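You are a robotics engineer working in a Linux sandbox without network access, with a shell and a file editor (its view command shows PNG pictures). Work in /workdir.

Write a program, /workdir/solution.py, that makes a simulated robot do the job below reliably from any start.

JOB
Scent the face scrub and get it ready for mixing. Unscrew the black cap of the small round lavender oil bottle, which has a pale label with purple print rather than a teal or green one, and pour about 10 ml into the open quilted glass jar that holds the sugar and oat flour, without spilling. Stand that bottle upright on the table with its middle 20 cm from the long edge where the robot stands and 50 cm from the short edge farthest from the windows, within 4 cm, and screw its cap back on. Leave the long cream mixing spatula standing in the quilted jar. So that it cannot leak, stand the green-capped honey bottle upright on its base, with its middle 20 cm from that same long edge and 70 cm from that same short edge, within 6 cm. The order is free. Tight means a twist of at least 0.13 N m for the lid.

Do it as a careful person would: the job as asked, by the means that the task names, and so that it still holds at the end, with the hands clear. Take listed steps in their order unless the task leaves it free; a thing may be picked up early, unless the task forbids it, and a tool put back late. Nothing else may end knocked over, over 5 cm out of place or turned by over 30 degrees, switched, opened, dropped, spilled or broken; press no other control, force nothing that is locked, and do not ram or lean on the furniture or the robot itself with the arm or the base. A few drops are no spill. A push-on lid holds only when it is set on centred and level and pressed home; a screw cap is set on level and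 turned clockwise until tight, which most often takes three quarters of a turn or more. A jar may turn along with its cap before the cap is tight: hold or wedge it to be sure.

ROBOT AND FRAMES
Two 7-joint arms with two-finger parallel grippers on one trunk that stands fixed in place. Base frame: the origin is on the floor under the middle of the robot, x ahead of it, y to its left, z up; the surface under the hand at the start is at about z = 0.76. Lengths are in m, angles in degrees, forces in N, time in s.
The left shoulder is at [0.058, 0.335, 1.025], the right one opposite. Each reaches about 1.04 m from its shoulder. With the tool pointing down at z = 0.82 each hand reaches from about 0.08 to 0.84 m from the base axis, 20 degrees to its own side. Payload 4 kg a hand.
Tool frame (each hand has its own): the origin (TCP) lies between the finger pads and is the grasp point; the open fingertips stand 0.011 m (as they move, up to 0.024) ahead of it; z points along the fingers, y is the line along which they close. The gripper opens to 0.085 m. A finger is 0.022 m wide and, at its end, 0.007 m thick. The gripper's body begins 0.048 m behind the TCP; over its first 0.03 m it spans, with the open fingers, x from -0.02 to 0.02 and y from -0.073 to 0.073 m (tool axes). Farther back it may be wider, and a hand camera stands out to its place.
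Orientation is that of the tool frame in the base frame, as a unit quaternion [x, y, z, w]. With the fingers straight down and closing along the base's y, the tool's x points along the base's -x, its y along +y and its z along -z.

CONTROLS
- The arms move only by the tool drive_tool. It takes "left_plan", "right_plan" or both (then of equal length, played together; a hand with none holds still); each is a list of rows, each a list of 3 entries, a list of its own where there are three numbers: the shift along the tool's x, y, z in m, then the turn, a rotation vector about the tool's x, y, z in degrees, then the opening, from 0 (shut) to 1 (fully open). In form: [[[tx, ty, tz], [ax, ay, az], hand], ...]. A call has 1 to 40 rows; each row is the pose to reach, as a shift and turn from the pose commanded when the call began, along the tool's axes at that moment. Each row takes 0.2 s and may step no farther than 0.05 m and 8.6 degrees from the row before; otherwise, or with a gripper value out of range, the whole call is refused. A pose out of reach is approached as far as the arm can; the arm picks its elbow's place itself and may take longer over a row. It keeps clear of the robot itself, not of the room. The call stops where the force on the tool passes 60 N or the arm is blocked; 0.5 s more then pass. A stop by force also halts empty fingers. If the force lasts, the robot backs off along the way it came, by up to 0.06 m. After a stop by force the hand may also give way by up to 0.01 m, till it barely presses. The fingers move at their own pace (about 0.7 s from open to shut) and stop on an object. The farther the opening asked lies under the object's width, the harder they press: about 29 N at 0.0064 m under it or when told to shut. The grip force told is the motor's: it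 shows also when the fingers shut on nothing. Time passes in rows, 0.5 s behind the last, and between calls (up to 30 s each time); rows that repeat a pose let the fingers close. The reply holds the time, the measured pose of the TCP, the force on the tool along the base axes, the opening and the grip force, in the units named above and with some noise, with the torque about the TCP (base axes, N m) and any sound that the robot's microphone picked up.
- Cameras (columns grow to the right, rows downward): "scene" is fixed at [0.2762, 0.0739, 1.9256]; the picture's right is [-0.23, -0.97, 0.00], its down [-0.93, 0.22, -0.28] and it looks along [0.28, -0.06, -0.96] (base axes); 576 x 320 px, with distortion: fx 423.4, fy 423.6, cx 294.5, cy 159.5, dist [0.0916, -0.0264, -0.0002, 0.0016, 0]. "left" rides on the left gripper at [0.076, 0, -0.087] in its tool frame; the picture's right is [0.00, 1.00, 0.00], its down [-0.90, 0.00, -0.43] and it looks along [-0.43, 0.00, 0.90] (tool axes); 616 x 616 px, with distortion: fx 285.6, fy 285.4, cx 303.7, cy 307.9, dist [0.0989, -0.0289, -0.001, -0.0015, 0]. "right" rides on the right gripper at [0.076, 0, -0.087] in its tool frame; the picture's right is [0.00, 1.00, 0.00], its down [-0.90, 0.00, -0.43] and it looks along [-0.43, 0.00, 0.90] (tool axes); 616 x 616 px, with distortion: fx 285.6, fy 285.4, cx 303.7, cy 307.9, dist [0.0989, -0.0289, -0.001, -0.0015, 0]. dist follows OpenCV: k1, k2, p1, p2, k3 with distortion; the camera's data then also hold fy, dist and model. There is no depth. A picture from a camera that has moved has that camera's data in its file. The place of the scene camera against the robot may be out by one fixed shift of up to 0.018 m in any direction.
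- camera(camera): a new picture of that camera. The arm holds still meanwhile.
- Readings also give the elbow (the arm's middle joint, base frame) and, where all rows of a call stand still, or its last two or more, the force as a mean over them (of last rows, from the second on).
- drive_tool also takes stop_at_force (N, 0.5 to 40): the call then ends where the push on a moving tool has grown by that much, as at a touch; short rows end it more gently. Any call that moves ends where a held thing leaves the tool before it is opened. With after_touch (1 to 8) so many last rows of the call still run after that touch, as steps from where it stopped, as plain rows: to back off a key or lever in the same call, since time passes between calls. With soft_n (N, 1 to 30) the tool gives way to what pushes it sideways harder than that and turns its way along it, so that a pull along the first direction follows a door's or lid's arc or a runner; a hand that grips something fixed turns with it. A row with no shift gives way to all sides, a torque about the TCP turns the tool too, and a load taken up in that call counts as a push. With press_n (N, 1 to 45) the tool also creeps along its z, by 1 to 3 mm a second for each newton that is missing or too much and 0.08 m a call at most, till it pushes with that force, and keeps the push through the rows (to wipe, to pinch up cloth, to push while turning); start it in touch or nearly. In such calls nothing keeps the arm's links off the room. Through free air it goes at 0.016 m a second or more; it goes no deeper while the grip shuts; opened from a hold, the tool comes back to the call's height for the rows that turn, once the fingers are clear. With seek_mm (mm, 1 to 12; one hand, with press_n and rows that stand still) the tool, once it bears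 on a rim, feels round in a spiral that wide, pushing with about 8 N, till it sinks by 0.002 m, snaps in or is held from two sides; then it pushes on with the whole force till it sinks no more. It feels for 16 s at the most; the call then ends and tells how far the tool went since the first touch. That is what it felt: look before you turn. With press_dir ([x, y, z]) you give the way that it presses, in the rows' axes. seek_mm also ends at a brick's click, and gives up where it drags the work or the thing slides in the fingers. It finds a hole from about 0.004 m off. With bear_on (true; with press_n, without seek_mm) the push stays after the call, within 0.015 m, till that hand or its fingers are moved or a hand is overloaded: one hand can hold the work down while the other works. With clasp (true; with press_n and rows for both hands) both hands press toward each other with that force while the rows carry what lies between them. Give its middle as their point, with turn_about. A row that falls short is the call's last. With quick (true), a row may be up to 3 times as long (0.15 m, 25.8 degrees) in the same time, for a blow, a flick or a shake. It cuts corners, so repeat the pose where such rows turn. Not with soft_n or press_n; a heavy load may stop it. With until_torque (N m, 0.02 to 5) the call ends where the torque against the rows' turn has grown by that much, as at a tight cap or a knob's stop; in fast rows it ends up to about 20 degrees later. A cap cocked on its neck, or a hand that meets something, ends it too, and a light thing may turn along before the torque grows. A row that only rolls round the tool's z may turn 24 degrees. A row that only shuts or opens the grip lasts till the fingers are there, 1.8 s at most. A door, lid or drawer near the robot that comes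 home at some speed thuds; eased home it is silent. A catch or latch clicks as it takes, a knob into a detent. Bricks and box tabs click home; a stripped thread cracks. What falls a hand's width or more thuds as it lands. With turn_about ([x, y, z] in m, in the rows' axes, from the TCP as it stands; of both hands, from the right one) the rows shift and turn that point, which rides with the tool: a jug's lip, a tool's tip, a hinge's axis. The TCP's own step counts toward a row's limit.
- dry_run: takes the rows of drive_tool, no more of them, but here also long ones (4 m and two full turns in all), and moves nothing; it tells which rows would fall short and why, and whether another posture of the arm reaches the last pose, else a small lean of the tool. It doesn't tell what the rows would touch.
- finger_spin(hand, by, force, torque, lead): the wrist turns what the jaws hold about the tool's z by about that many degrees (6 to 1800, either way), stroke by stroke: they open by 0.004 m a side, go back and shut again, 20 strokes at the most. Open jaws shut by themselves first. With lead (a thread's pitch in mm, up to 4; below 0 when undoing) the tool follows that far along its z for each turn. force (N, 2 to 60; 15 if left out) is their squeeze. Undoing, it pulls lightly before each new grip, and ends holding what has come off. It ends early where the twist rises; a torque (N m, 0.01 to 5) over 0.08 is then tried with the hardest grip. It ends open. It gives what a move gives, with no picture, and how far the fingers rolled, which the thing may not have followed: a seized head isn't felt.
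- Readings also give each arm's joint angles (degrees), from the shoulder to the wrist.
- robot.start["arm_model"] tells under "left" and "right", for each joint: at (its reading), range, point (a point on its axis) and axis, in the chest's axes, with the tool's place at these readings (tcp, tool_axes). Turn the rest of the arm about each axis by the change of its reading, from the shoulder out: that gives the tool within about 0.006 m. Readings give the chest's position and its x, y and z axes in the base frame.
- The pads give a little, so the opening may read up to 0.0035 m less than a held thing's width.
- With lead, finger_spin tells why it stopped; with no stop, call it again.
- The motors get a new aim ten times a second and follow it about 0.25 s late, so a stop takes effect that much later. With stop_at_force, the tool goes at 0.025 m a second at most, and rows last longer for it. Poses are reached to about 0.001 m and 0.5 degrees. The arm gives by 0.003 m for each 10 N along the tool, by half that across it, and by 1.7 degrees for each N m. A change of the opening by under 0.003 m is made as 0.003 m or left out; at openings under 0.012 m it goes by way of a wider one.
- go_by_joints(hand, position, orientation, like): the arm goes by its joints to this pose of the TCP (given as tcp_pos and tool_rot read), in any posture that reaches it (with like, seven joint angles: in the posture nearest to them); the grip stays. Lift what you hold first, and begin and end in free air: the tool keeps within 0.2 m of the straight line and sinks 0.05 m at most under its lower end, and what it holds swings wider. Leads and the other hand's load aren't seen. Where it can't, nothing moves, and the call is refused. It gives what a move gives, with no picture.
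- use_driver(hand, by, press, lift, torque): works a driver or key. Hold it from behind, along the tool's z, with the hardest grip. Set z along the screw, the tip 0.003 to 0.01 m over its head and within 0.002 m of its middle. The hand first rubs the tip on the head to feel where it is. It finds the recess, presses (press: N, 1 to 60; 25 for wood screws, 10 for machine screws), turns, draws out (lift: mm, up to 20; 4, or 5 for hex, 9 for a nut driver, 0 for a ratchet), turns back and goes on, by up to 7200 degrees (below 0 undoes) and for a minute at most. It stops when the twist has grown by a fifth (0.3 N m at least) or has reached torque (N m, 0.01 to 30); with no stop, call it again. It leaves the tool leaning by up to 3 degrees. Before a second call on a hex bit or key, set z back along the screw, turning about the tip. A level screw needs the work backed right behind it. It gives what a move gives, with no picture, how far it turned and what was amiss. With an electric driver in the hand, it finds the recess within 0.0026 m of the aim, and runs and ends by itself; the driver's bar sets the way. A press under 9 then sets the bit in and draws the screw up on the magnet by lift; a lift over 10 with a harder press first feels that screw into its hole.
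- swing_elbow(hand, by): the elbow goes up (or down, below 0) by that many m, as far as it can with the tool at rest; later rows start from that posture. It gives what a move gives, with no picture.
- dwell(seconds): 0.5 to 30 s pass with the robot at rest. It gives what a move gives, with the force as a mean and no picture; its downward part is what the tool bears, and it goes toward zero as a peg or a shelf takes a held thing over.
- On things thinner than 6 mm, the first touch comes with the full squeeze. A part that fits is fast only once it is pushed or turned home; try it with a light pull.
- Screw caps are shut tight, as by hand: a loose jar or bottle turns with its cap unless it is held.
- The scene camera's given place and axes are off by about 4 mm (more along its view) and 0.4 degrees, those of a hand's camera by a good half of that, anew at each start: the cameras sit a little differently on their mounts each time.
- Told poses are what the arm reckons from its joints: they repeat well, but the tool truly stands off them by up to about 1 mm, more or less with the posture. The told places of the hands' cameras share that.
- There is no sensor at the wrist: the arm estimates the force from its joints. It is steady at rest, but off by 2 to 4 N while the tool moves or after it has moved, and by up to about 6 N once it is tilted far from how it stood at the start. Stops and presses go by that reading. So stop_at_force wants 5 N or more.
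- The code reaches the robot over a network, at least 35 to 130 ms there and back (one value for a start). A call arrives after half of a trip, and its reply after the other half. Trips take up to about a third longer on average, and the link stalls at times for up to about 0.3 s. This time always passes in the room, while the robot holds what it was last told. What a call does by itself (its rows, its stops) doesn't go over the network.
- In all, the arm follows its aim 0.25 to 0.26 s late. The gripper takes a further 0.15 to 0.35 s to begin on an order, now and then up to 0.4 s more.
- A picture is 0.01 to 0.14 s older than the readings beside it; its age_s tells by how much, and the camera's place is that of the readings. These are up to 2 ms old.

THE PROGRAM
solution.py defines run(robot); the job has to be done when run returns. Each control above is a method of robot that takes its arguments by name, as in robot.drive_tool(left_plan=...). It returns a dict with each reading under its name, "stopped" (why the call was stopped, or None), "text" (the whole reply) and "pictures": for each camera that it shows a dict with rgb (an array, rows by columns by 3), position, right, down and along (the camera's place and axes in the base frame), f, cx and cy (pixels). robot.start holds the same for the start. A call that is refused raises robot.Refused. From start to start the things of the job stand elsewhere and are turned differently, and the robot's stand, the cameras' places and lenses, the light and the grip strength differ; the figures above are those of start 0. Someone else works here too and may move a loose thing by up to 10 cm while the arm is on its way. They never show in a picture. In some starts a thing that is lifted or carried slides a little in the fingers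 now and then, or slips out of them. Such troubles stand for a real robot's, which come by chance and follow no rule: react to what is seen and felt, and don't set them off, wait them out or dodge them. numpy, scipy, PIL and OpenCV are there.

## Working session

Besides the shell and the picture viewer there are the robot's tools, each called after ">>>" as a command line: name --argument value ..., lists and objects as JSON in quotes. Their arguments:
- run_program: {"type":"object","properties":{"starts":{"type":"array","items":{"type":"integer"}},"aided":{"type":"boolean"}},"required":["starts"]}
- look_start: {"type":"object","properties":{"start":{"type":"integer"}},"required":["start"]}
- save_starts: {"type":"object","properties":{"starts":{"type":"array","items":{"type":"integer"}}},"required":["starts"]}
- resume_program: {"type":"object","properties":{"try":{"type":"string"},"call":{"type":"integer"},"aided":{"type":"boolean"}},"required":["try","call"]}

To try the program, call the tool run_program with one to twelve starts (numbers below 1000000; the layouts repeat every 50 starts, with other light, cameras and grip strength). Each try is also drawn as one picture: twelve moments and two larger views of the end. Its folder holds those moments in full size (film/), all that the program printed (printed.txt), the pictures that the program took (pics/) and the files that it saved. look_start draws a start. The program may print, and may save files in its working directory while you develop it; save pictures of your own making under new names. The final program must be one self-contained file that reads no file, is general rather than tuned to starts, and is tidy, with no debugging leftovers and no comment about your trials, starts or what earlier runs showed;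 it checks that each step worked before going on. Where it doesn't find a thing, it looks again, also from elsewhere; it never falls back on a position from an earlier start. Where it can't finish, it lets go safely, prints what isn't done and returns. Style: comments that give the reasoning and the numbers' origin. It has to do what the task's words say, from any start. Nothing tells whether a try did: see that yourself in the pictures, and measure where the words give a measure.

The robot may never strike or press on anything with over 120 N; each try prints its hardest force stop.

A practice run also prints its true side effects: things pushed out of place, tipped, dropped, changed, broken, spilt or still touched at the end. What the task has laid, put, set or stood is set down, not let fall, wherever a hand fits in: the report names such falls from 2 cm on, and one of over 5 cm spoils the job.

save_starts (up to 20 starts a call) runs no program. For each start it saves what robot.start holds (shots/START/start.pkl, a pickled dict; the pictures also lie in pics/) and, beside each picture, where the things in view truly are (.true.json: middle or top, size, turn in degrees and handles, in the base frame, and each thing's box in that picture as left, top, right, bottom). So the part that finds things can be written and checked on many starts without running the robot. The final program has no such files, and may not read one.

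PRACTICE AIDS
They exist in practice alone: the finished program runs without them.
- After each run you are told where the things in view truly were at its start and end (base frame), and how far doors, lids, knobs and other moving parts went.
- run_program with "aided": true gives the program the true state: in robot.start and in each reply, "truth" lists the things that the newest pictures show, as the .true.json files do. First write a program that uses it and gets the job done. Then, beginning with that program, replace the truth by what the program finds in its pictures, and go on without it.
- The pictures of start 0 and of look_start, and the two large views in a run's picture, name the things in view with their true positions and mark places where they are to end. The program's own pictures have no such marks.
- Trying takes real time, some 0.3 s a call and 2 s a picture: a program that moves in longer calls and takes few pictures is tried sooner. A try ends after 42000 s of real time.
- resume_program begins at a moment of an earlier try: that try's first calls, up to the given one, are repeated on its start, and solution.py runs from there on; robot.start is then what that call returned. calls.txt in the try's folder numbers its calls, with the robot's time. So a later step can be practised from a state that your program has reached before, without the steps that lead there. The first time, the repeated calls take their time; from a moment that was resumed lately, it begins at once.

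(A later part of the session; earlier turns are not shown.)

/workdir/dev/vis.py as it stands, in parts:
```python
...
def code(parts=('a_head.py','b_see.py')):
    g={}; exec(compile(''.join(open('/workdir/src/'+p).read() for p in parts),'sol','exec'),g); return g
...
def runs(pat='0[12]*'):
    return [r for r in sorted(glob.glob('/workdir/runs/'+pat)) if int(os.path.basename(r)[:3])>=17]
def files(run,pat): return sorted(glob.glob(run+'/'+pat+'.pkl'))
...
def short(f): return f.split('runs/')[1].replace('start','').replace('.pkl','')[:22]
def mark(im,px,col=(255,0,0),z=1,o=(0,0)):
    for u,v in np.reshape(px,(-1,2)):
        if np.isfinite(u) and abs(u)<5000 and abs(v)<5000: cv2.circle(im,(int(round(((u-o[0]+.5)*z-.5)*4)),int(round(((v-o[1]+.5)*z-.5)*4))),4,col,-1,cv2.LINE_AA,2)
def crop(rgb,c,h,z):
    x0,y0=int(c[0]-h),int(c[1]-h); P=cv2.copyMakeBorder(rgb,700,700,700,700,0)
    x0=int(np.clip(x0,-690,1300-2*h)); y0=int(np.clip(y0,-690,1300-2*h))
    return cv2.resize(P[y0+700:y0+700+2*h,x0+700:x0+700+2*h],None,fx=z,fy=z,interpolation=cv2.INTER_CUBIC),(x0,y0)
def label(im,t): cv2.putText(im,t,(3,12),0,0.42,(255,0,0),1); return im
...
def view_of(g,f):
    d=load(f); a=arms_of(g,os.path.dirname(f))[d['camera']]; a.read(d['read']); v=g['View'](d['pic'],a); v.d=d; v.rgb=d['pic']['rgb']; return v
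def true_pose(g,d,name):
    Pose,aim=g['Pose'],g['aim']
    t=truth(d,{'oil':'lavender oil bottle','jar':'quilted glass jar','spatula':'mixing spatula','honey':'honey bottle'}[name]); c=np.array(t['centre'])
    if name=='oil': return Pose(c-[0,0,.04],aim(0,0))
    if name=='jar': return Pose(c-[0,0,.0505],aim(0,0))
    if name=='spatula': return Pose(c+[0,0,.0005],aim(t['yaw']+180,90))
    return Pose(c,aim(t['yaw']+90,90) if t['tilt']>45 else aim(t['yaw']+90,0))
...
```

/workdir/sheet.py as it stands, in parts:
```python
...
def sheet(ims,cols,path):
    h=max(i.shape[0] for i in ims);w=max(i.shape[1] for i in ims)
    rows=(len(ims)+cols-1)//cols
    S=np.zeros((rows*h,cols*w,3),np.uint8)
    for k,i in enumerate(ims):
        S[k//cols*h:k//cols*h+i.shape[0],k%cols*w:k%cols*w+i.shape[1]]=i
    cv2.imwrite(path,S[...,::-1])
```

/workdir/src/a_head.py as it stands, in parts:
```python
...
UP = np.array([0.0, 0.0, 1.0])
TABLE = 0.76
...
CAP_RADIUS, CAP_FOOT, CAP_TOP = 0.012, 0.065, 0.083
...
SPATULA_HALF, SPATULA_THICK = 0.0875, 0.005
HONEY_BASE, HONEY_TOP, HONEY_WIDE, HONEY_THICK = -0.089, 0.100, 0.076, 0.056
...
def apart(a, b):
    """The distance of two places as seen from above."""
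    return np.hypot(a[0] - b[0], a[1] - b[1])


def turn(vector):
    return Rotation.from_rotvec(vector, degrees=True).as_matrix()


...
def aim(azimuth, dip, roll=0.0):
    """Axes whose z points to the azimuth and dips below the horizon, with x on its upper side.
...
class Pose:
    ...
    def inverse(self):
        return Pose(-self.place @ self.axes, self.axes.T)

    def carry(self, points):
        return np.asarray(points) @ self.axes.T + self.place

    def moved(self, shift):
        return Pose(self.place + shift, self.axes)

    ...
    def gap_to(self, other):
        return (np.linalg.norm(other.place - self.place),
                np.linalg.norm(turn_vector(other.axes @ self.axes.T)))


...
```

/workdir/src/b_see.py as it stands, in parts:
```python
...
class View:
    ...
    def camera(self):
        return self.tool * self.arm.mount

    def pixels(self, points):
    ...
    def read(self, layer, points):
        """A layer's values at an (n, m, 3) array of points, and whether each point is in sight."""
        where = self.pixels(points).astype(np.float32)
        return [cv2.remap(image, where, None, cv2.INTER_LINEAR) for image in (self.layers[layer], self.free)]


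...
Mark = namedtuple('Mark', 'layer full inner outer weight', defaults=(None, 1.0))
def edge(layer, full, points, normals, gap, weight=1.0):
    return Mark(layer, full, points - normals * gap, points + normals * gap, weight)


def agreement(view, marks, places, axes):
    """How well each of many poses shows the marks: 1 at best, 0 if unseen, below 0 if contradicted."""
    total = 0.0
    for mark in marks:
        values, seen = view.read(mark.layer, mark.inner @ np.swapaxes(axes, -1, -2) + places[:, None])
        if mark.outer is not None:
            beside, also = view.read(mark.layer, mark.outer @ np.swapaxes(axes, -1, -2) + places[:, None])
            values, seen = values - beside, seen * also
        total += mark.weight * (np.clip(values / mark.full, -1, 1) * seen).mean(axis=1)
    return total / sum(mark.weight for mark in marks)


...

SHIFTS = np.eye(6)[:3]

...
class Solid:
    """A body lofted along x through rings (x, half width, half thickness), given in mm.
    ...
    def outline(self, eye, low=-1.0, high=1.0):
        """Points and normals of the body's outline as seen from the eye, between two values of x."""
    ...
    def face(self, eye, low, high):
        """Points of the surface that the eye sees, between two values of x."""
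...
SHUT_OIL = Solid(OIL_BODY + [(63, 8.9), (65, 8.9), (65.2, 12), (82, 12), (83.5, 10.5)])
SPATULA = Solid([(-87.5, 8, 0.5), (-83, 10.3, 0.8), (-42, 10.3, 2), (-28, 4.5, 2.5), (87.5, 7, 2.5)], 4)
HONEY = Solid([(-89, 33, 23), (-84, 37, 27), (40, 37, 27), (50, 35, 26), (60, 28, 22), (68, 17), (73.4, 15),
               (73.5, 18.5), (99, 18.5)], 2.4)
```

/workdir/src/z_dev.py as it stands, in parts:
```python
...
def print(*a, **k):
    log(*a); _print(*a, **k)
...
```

View /workdir/v/a.png

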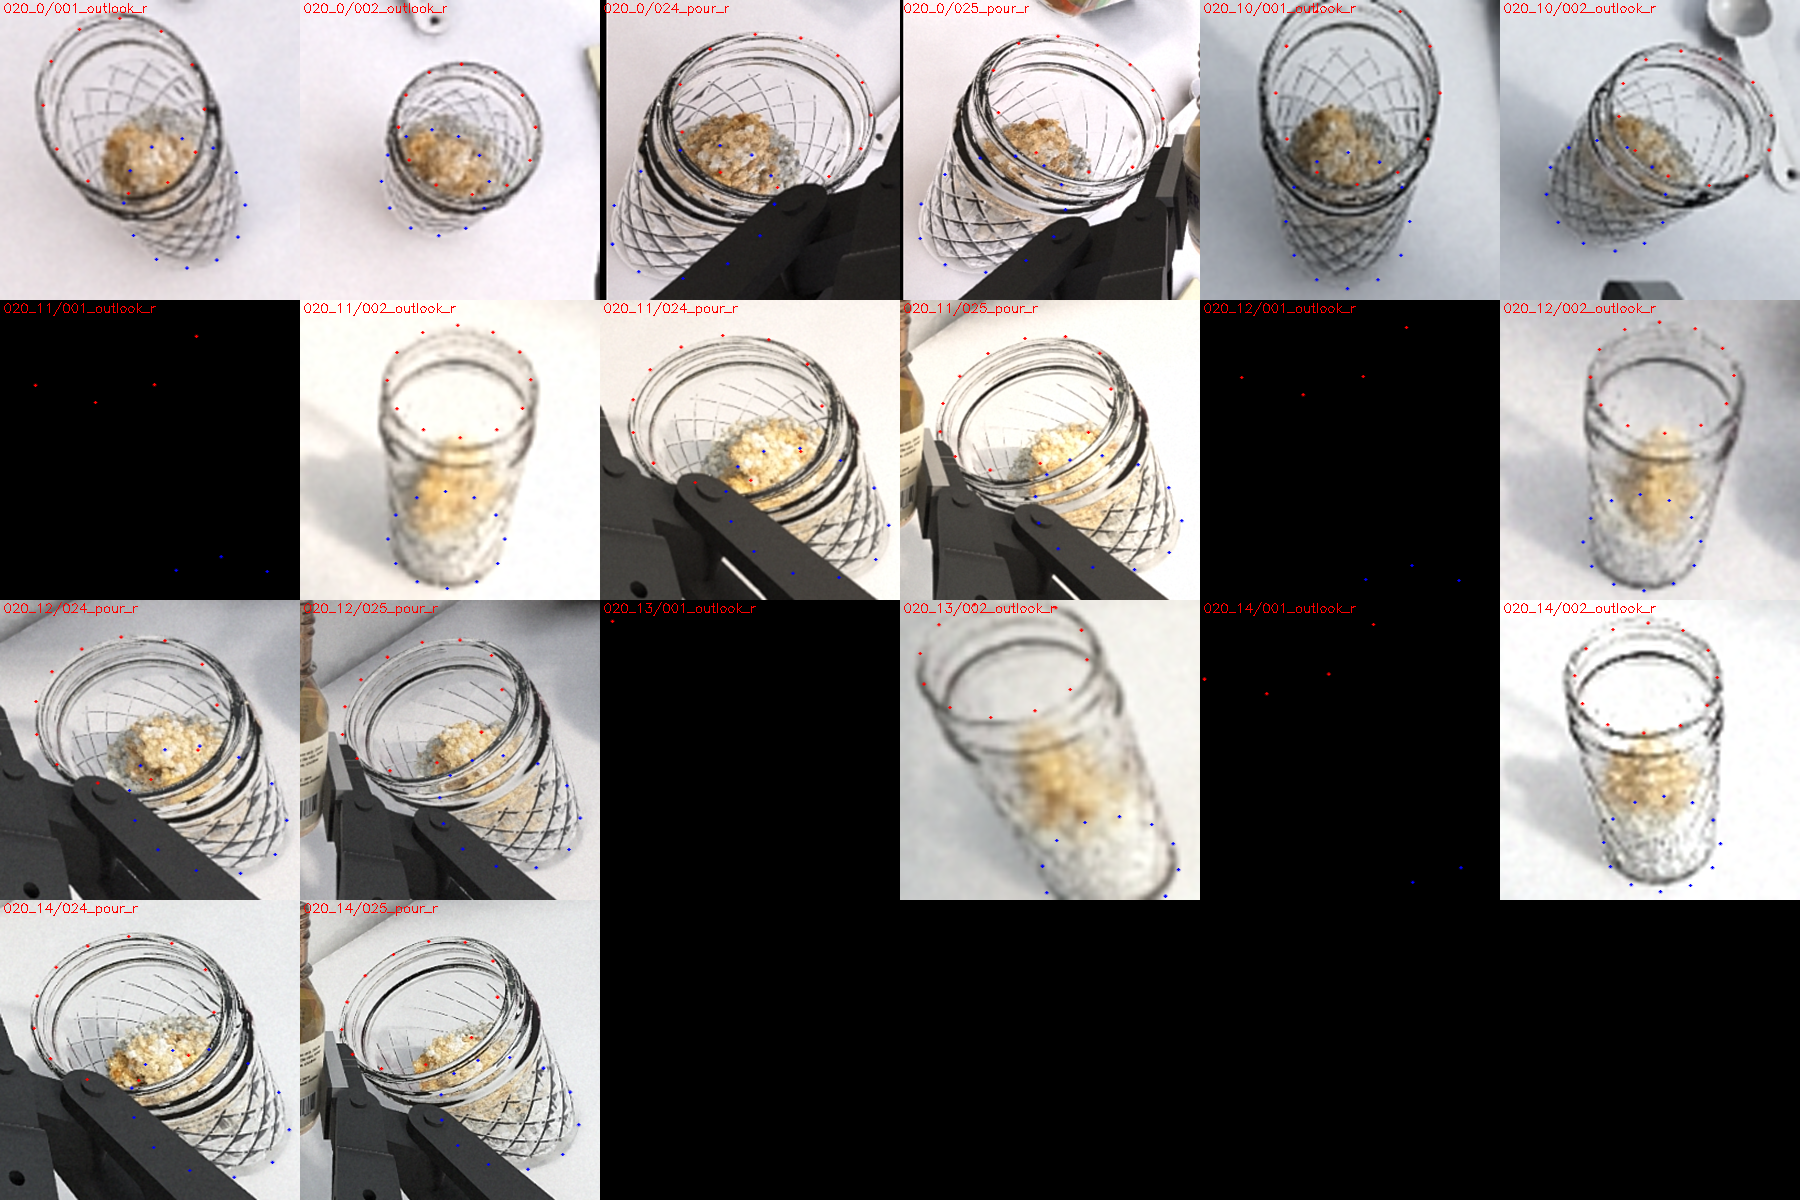

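```bash
cd /workdir; cat > t.py <<'E'
from dev.vis import *
g=code(); R=np.arange(0.015,0.042,0.0005); Z=np.arange(0.112,-0.005,-0.0005); a=np.radians(np.arange(0,360,6))
acc={}
for r in runs():
    for pat,k in (('00[12]*','far'),('*pour*','near')):
        fs=files(r,pat)
        if k=='near': fs=fs[1:3]
        for f in fs:
            v=view_of(g,f); P=true_pose(g,v.d,'jar')
            pts=np.stack(np.broadcast_arrays(Z[:,None,None],R[None,:,None]*np.cos(a),R[None,:,None]*np.sin(a)),-1).reshape(-1,len(a),3)
            val,seen=v.read('line',P.carry(pts)); A=acc.setdefault(k,[0,0]); A[0]+=(np.clip(val/0.4,0,1)*seen).sum(1); A[1]+=seen.sum(1)
            val,seen=v.read('yellow',P.carry(np.c_[Z,0*Z,0*Z][None])); A=acc.setdefault('y'+k,[0,0]); A[0]+=(val*seen)[0]; A[1]+=seen[0]
ims=[]
for k in('far','near'):
    M=(acc[k][0]/acc[k][1]).reshape(len(Z),len(R)); ims.append(cv2.applyColorMap(cv2.resize((M/M.max()*255).astype(np.uint8),None,fx=4,fy=4,interpolation=0),cv2.COLORMAP_JET)[...,::-1].copy())
    mx=(M==cv2.dilate(M,np.ones((7,7))))&(M>0.5*M.max())
    print(k,[(round(Z[i],4),round(R[j],4),round(float(M[i,j]),2)) for i,j in zip(*np.nonzero(mx))])
    print(np.round((acc['y'+k][0]/acc['y'+k][1])[::10],2),Z[::10].round(3))
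sheet(ims,2,'v/a.png')
E
python t.py | sed 's/np.float64//g'
```

```text
far [((0.098), (0.0315), 0.44), ((0.09), (0.033), 0.42), ((0.0815), (0.0325), 0.55), ((-0.0015), (0.0245), 0.36)]
[0.04 0.04 0.05 0.06 0.07 0.08 0.1  0.14 0.21 0.27 0.28 0.33 0.34 0.36
 0.38 0.37 0.35 0.31 0.25 0.2  0.16 0.12 0.1  0.08] [ 0.112  0.107  0.102  0.097  0.092  0.087  0.082  0.077  0.072  0.067
  0.062  0.057  0.052  0.047  0.042  0.037  0.032  0.027  0.022  0.017
  0.012  0.007  0.002 -0.003]
near [((0.096), (0.032), 0.41), ((0.091), (0.035), 0.33), ((0.0785), (0.0335), 0.57), ((0.055), (0.015), 0.31), ((0.047), (0.0155), 0.3), ((0.045), (0.0205), 0.33), ((0.043), (0.0185), 0.32), ((0.0375), (0.0205), 0.33), ((0.0375), (0.025), 0.34), ((0.034), (0.0185), 0.32), ((0.034), (0.0265), 0.35), ((0.0315), (0.0205), 0.32), ((0.0315), (0.025), 0.34), ((0.0285), (0.0165), 0.33), ((0.0275), (0.022), 0.33), ((0.0255), (0.028), 0.35), ((0.0225), (0.015), 0.35), ((0.022), (0.025), 0.34), ((0.021), (0.02), 0.34), ((0.0175), (0.015), 0.34), ((0.0175), (0.0265), 0.35), ((0.016), (0.0205), 0.35), ((0.0155), (0.0235), 0.36), ((0.014), (0.0285), 0.35), ((0.0115), (0.019), 0.35), ((0.0115), (0.0225), 0.37), ((0.0085), (0.0155), 0.33), ((0.0085), (0.0275), 0.36), ((0.007), (0.025), 0.37), ((0.0045), (0.015), 0.36), ((0.0035), (0.0235), 0.38), ((-0.001), (0.024), 0.38), ((-0.0025), (0.016), 0.39), ((-0.0045), (0.017), 0.39), ((-0.0045), (0.023), 0.36)]
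[-0.   -0.01 -0.01 -0.01 -0.01 -0.01  0.05  0.16  0.26  0.33  0.29  0.24
  0.27  0.25  0.23  0.25  0.19  0.19  0.13  0.11  0.11  0.12  0.16  0.13] [ 0.112  0.107  0.102  0.097  0.092  0.087  0.082  0.077  0.072  0.067
  0.062  0.057  0.052  0.047  0.042  0.037  0.032  0.027  0.022  0.017
  0.012  0.007  0.002 -0.003]
```

View /workdir/v/a.png

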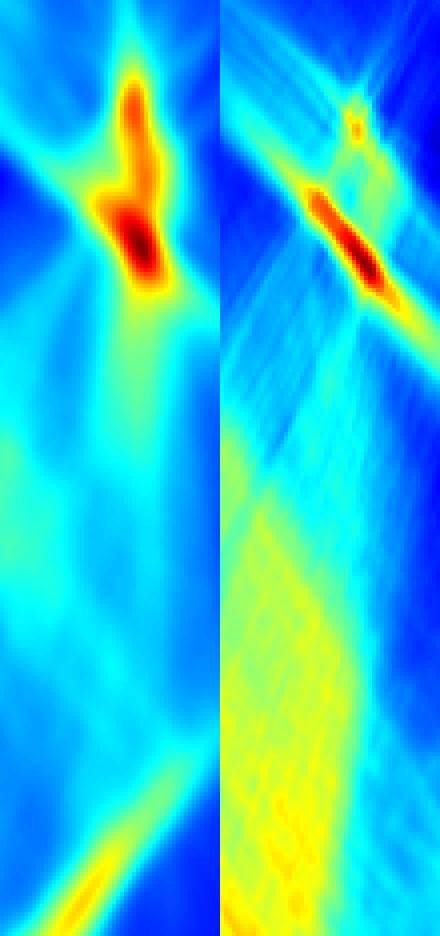

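```bash
cd /workdir; cat > t.py <<'E'
from dev.vis import *
g=code(); ims=[]
for r in runs('020_*')[:4]:
    for pat,name,c0,rad in (('002*','honey',0,0.115),('007*','honey',0,0.12),('004*','oil',0.04,0.055),('005*','oil',0.04,0.055),('008*','oil',0.05,0.05),('009*','oil',0.05,0.05)):
        for f in files(r,pat):
            v=view_of(g,f); P=true_pose(g,v.d,name); c=v.pixels(P.carry([c0,0,0])); 
            h=int(rad*285/np.linalg.norm(P.carry([c0,0,0])-v.camera.place)); z=300/(2*h)
            im,o=crop(v.rgb,c,h,z); im=cv2.resize(im,(300,300))
            S=g['HONEY'] if name=='honey' else g['SHUT_OIL']
            mark(im,v.pixels(P.carry(S.outline(P.inverse().carry(v.camera.place))[0][::4])),z=z,o=o)
            ims.append(label(im,short(f)))
sheet(ims,6,'v/a.png')
E
python t.py
```

```text
(no output)
```

View /workdir/v/a.png

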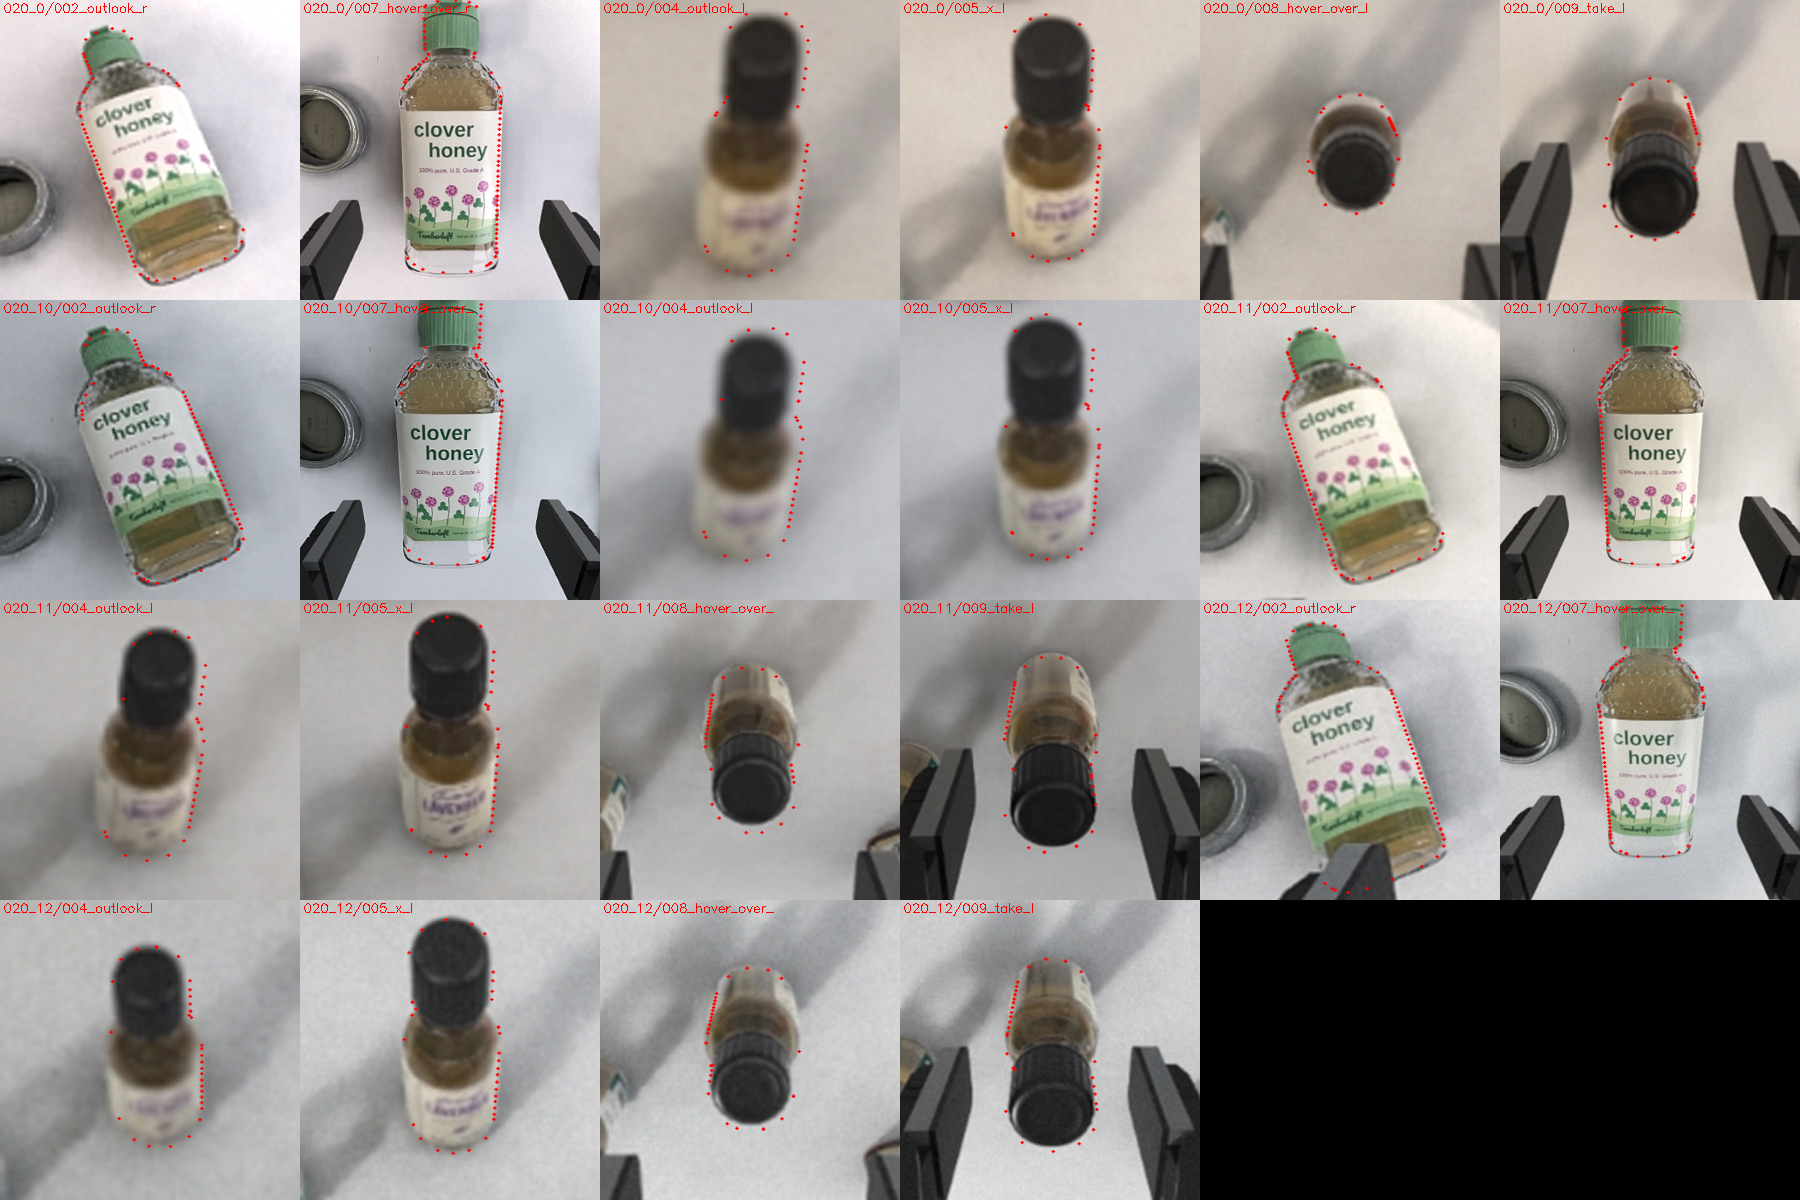

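```bash
cd /workdir; python - <<'E'
s=open('src/b_see.py').read()
i=s.index('def agreement'); j=s.index('SHIFTS =')
s=s[:i]+'''def agreement(views, marks, places, axes):
    """How well each of many poses shows the marks, which are a list for each view.

    It is 1 at best and below 0 if contradicted. What is out of sight does not count, as long as
    0.7 of one whole view of the thing is left.
    """
    total = in_sight = 0.0
    for view, own in zip(views, marks):
        own = [mark for mark in own if len(mark.inner)]
        for mark in own:
            values, seen = view.read(mark.layer, mark.inner @ np.swapaxes(axes, -1, -2) + places[:, None])
            if mark.outer is not None:
                beside, also = view.read(mark.layer, mark.outer @ np.swapaxes(axes, -1, -2) + places[:, None])
                values, seen = values - beside, seen * also
            share = mark.weight / sum(mark.weight for mark in own)
            total = total + share * (np.clip(values / mark.full, -1, 1) * seen).mean(axis=1)
            in_sight = in_sight + share * seen.mean(axis=1)
    return total / np.maximum(in_sight, 0.7)


def refine(views, looks, pose, freedoms, gaps):
    """The best pose nearby and its agreement, by a pattern search from coarse to fine.

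    looks(eye, gap) gives the marks as seen from an eye in the thing's frame, with edges read
    that far to either side. A freedom is a shift and a turn in the thing's frame, per m of gap.
    """
    pattern = np.array(list(itertools.product((0, -1, 1), repeat=len(freedoms)))) @ np.array(freedoms, float)
    for gap in gaps:
        marks = [looks(pose.inverse().carry(view.camera.place), gap) for view in views]
        for step in (gap, gap / 2.5):
            for _ in range(8):
                places, axes = pose.carry(pattern[:, :3] * step), pose.axes @ turn(pattern[:, 3:] * step)
                scores = agreement(views, marks, places, axes)
                best = scores.argmax()
                pose = Pose(places[best], axes[best])
                if best == 0:
                    break
    return scores[best], pose


'''+s[j:]
s+='''

def ring(x, radius, count=36):
    angles = np.linspace(0, 2 * np.pi, count, endpoint=False)
    return np.c_[np.full(count, x), radius * np.cos(angles), radius * np.sin(angles)]


def on_axis(low, high):
    return np.linspace([low, 0, 0], [high, 0, 0], 12)


def corner_looks(eye, gap):
    """The table's near left corner: beyond both edges lies the floor, darker and browner."""
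    sides = ((np.linspace([0, 0, 0], [0, -0.2, 0], 40), [1, 0, 0]),
             (np.linspace([0, 0, 0], [0.2, 0, 0], 40), [0, -1, 0]))
    return [edge(layer, full, points, np.array(inward), gap)
            for points, inward in sides for layer, full in (('dark', 0.5), ('yellow', 0.3))]


def jar_looks(eye, gap):
    """Clear glass shows as two dark rings, at the rim and at the shoulder, over the tan heap."""
    rings = [Mark('line', 0.5, ring(x, radius, 60), weight=2) for x, radius in ((0.097, 0.0318), (0.081, 0.0325))]
    return rings + [Mark('yellow', 0.2, on_axis(0.03, 0.06)), edge('dark', 0.3, *JAR.outline(eye, 0.07), gap)]


def oil_looks(eye, gap):
    """A black cap, an amber shoulder and, paler than that, a label."""
    return [edge('dark', 1.5, *SHUT_OIL.outline(eye, CAP_FOOT), gap, 2),
            Mark('dark', 1.4, SHUT_OIL.face(eye, CAP_FOOT + 0.002, CAP_TOP)),
            edge('yellow', 0.3, *SHUT_OIL.outline(eye, 0.044, 0.058), gap),
            edge('dark', 0.3, *SHUT_OIL.outline(eye, 0.0, 0.058), gap)]


def spatula_looks(eye, gap):
    """Cream against the white table. The blade tells the two ends apart."""
    return [edge('yellow', 0.15, *SPATULA.outline(eye, high=-0.02), gap),
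            edge('yellow', 0.15, *SPATULA.outline(eye, -0.02, 0.08), gap),
            edge('yellow', 0.15, *SPATULA.outline(eye, 0.08), gap, 0.3)]


def honey_looks(eye, gap):
    """The green cap, the green band at the foot of the label, and the outline of the body."""
    return [edge('green', 0.25, *HONEY.outline(eye, 0.0735), gap), Mark('green', 0.2, HONEY.face(eye, 0.076, 0.099)),
            Mark('green', 0.15, HONEY.face(eye, -0.057, -0.045)),
            edge('dark', 0.3, *HONEY.outline(eye, -0.085, 0.07), gap)]


# A kind of thing in one attitude: its looks; its origin's height and its dip; whether its yaw
# matters; the least agreement; and a blob (layer, full, x, radius) to spot it by.
Kind = namedtuple('Kind', 'looks height dip has_yaw least blob')
KINDS = {
    'jar': [Kind(jar_looks, 0.0, 0, False, 0.4, ('yellow', 0.3, 0.045, 0.04))],
    'oil': [Kind(oil_looks, 0.0, 0, False, 0.5, ('dark', 1.5, 0.074, 0.022))],
    'spatula': [Kind(spatula_looks, SPATULA_THICK / 2, 90, True, 0.5, ('yellow', 0.25, -0.06, 0.022))],
    'honey': [Kind(honey_looks, HONEY_THICK / 2, 90, True, 0.5, ('green', 0.4, 0.086, 0.032))],
}


def blobs(views, blob, height, middle, reach):
    """The places at that height where the views show a blob, the clearest first."""
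    layer, full, _, radius = blob
    steps = np.arange(-reach, reach, 0.005)
    grid = np.stack(np.broadcast_arrays(middle[0] + steps[:, None], middle[1] + steps, height), axis=-1)
    total = in_sight = 0.0
    for view in views:
        values, seen = view.read(layer, grid)
        size = 2 * round(radius / 0.005) + 1
        disc = cv2.getStructuringElement(cv2.MORPH_ELLIPSE, (size, size))
        rise = cv2.blur(cv2.morphologyEx(values * seen, cv2.MORPH_TOPHAT, disc), (3, 3))
        total, in_sight = total + np.tanh(rise / full) * seen, in_sight + seen
    score = (total / np.maximum(in_sight, 1)).astype(np.float32)
    peaks = (score > 0.2) & (score == cv2.dilate(score, np.ones((3, 3), np.uint8)))
    return grid[peaks][np.argsort(-score[peaks])][:150]


def sightings(views, kind, near=None):
    """The poses on the table that look like this kind of thing, as (agreement, pose), best first.

    Near a known pose, the search is as wide as a thing may have been moved, and its own length.
    """
    upright = aim(0, kind.dip)
    spot = np.array([kind.blob[2], 0, 0])
    middle, reach = ((0.7, 0.0), 0.85) if near is None else (near.place, 0.22)
    found = blobs(views, kind.blob, TABLE + kind.height + (upright @ spot)[2], middle, reach)
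    if not len(found):
        return []
    turns = turn(np.outer(np.arange(0, 360, 5) if kind.has_yaw else [0], UP)) @ upright
    places, axes = (found[:, None] - turns @ spot).reshape(-1, 3), np.tile(turns, (len(found), 1, 1))
    from_above = kind.looks(UP @ upright * 0.5, 0.006)
    rough = agreement(views, [from_above] * len(views), places, axes).reshape(len(found), -1)
    level = [np.r_[way @ upright, 0, 0, 0] for way in np.eye(3)[:2]]
    freedoms = level + [np.r_[0, 0, 0, 600 * UP @ upright]] * kind.has_yaw     # 1 mm at 0.1 m is 0.6 degrees
    tried, results = [], []
    for index in np.argsort(-rough.max(axis=1)):
        best = index * len(turns) + rough[index].argmax()
        pose = Pose(places[best], axes[best])
        if len(tried) < 8 and all(pose.gap_to(other)[0] > 0.02 or pose.gap_to(other)[1] > 30 for other in tried):
            tried.append(pose)
            results.append(refine(views, kind.looks, pose, freedoms, (0.005, 0.003, 0.002)))
    return sorted(results, key=lambda result: -result[0])
'''
s=s.replace("SPATULA = Solid(","JAR = Solid([(0, 28), (70, 33), (92, 34), (94, 32.5), (100, 32.5)])\nSPATULA = Solid(")
open('src/b_see.py','w').write(s)
E
cat > dev/tfind.py <<'E'
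from dev.vis import *
g=code(); name=sys.argv[1]; pats=sys.argv[2].split(','); near=len(sys.argv)>3 and sys.argv[3]=='near'
for r in runs(os.environ.get('R','0[12]*')):
    fs=sum((files(r,p) for p in pats),[])
    for group in ([[f] for f in fs] if near else [fs]):
        if not group: continue
        V=[view_of(g,f) for f in group]; T=true_pose(g,V[-1].d,name); t=time.time()
        res=g['sightings'](V,g['KINDS'][name][0],T.moved([0.03,0.02,0]) if near else None); t=time.time()-t
        if not res: print(short(group[0]),'none'); continue
        out=[]
        for s,P in res:
            e=(P.place-T.place)[:2]*1000; a=P.gap_to(T)[1]; good=np.hypot(*e)<15 and a<15
            out.append((good,s,e,a))
        G=[o for o in out if o[0]]; B=[o for o in out if not o[0]]
        print('%-22s'%short(group[0]),'true %.2f e%s a%.1f'%(G[0][1],G[0][2].round(1),G[0][3]) if G else 'MISS', '| false',' '.join('%.2f@%s,%d'%(b[1],b[2].round().astype(int).tolist(),b[3]) for b in B[:2]),'%.1fs'%t)
E
export OMP_NUM_THREADS=1; (python -m dev.tfind spatula '00[1-4]*' > v/1.txt &  python -m dev.tfind jar '00[1-4]*' > v/2.txt; wait); cat v/1.txt v/2.txt
```

```text
017_1/001_outlook_r    true 0.68 e[ 0.1 -0.8] a0.1 | false 0.60@[619, 790],124 0.58@[647, 684],104 1.7s
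017_3/001_outlook_r    true 0.83 e[-1.8 -0.8] a0.3 | false 0.57@[-2, -2],177 0.57@[-2, -2],177 1.7s
018_1/001_outlook_r    true 0.68 e[ 0.1 -0.8] a0.1 | false 0.60@[620, 790],123 0.59@[645, 684],104 1.6s
018_3/001_outlook_r    true 0.83 e[-2.1 -0.9] a0.3 | false 0.57@[-2, -2],177 0.57@[-2, -2],177 1.6s
019_4/001_outlook_r    true 0.80 e[-1.9  1.5] a0.5 | false 0.53@[-2, 1],177 0.53@[-2, 1],177 1.7s
019_5/001_outlook_r    true 0.72 e[ 0.2 -0.4] a0.0 | false 0.64@[547, 618],58 0.58@[477, 823],135 1.7s
019_6/001_outlook_r    true 0.71 e[-1.  -1.9] a0.3 | false 0.49@[-1, -3],178 0.47@[571, 813],87 1.3s
019_7/001_outlook_r    true 0.75 e[-0.4  1.4] a0.2 | false 0.57@[-265, 418],140 0.57@[-265, 418],140 1.8s
019_8/001_outlook_r    true 0.59 e[-0.6  1.1] a0.2 | false 0.63@[659, 888],122 0.61@[573, 1086],71 1.6s
019_9/001_outlook_r    true 0.61 e[ 1.8 -0.2] a0.5 | false 0.53@[-254, -50],21 0.45@[513, 986],102 1.6s
020_0/001_outlook_r    true 0.70 e[-1.4  0.5] a0.2 | false 0.69@[645, 852],21 0.51@[572, 970],23 1.6s
020_10/001_outlook_r   true 0.85 e[0.2 2.3] a0.2 | false 0.59@[-1, 3],177 0.47@[541, 828],62 1.4s
020_11/001_outlook_r   MISS | false 0.46@[-535, -44],11 0.45@[-4, 1],177 1.7s
020_12/001_outlook_r   true 0.67 e[-2.1  0.2] a0.3 | false 0.47@[-2, 0],178 0.47@[-2, 1],178 1.7s
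020_13/001_outlook_r   true 0.68 e[-0.5 -0.3] a0.5 | false 0.57@[690, 793],70 0.51@[29, 1015],117 1.7s
020_14/001_outlook_r   true 0.71 e[0.9 0.7] a0.7 | false 0.48@[-731, 488],126 0.48@[1, 1],177 1.6s
020_15/001_outlook_r   true 0.67 e[-2.2  1.5] a0.3 | false 0.70@[584, 602],105 0.70@[586, 601],105 1.5s
020_16/001_outlook_r   true 0.70 e[-1.3  1.4] a0.3 | false 0.56@[-255, -82],107 0.53@[-689, 486],141 1.6s
020_4/001_outlook_r    true 0.80 e[-1.9  1.5] a0.5 | false 0.53@[-2, 1],177 0.53@[-2, 1],177 1.7s
020_6/001_outlook_r    true 0.71 e[-0.9 -2.1] a0.3 | false 0.49@[-1, -2],178 0.49@[-1, -2],178 1.3s
020_7/001_outlook_r    true 0.76 e[-0.4  1.4] a0.2 | false 0.54@[-264, 428],35 0.54@[-265, 418],141 1.7s
020_9/001_outlook_r    true 0.61 e[ 1.8 -0.2] a0.5 | false 0.49@[499, 976],101 0.49@[-253, -50],161 1.6s
017_1/001_outlook_r    true 0.45 e[-5. -4.] a0.0 | false 0.44@[72, 543],0 0.43@[124, 564],0 0.3s
017_3/001_outlook_r    true 0.52 e[-1.2  0. ] a0.0 | false 0.40@[-280, 294],0 0.40@[-639, 71],0 0.3s
018_1/001_outlook_r    true 0.45 e[-5. -4.] a0.0 | false 0.44@[71, 542],0 0.41@[-242, 182],0 0.3s
018_3/001_outlook_r    true 0.52 e[-1.2 -0.8] a0.0 | false 0.44@[-345, 734],0 0.41@[-273, 319],0 0.3s
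019_4/001_outlook_r    true 0.53 e[-2.8  2.2] a0.0 | false 0.43@[-248, 278],0 0.39@[-317, 700],0 0.3s
019_5/001_outlook_r    true 0.54 e[3.8 1.2] a0.0 | false 0.44@[58, 662],0 0.42@[-588, 114],0 0.3s
019_6/001_outlook_r    true 0.54 e[ 2.  -2.4] a0.0 | false 0.41@[102, 705],0 0.39@[-216, 352],0 0.3s
019_7/001_outlook_r    true 0.57 e[0.6 3.6] a0.0 | false 0.46@[-264, 687],0 0.42@[65, 563],0 0.3s
019_8/001_outlook_r    MISS | false 0.44@[42, 543],0 0.41@[-629, -15],0 0.3s
019_9/001_outlook_r    true 0.69 e[1. 0.] a0.0 | false 0.40@[429, 741],0 0.38@[40, 836],0 0.3s
020_0/001_outlook_r    MISS | false 0.44@[-255, 297],0 0.44@[-255, 297],0 0.3s
020_10/001_outlook_r   MISS | false 0.46@[-81, 979],0 0.45@[-92, 984],0 0.3s
020_11/001_outlook_r   true 0.61 e[-1.  0.] a0.0 | false 0.45@[-283, 842],0 0.40@[225, 582],0 0.3s
020_12/001_outlook_r   true 0.57 e[-1. -2.] a0.0 | false 0.38@[-272, 425],0 0.34@[-44, 511],0 0.3s
020_13/001_outlook_r   true 0.54 e[2.4 0. ] a0.0 | false 0.42@[28, 558],0 0.35@[-276, 231],0 0.3s
020_14/001_outlook_r   MISS | false 0.43@[-297, 783],0 0.41@[-225, 364],0 0.3s
020_15/001_outlook_r   true 0.50 e[-1.2  1. ] a0.0 | false 0.43@[50, 537],0 0.43@[-641, -80],0 0.3s
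020_16/001_outlook_r   true 0.55 e[2.2 2.2] a0.0 | false 0.44@[-150, 769],0 0.41@[-436, 118],0 0.3s
020_4/001_outlook_r    true 0.53 e[-2.8  2.2] a0.0 | false 0.43@[-248, 278],0 0.39@[-317, 700],0 0.3s
020_6/001_outlook_r    true 0.52 e[ 2.8 -3.2] a0.0 | false 0.41@[102, 705],0 0.39@[-216, 352],0 0.3s
020_7/001_outlook_r    MISS | false 0.46@[-263, 690],0 0.42@[64, 563],0 0.3s
020_9/001_outlook_r    true 0.70 e[1. 0.] a0.0 | false 0.40@[428, 740],0 0.38@[122, 389],0 0.3s
```

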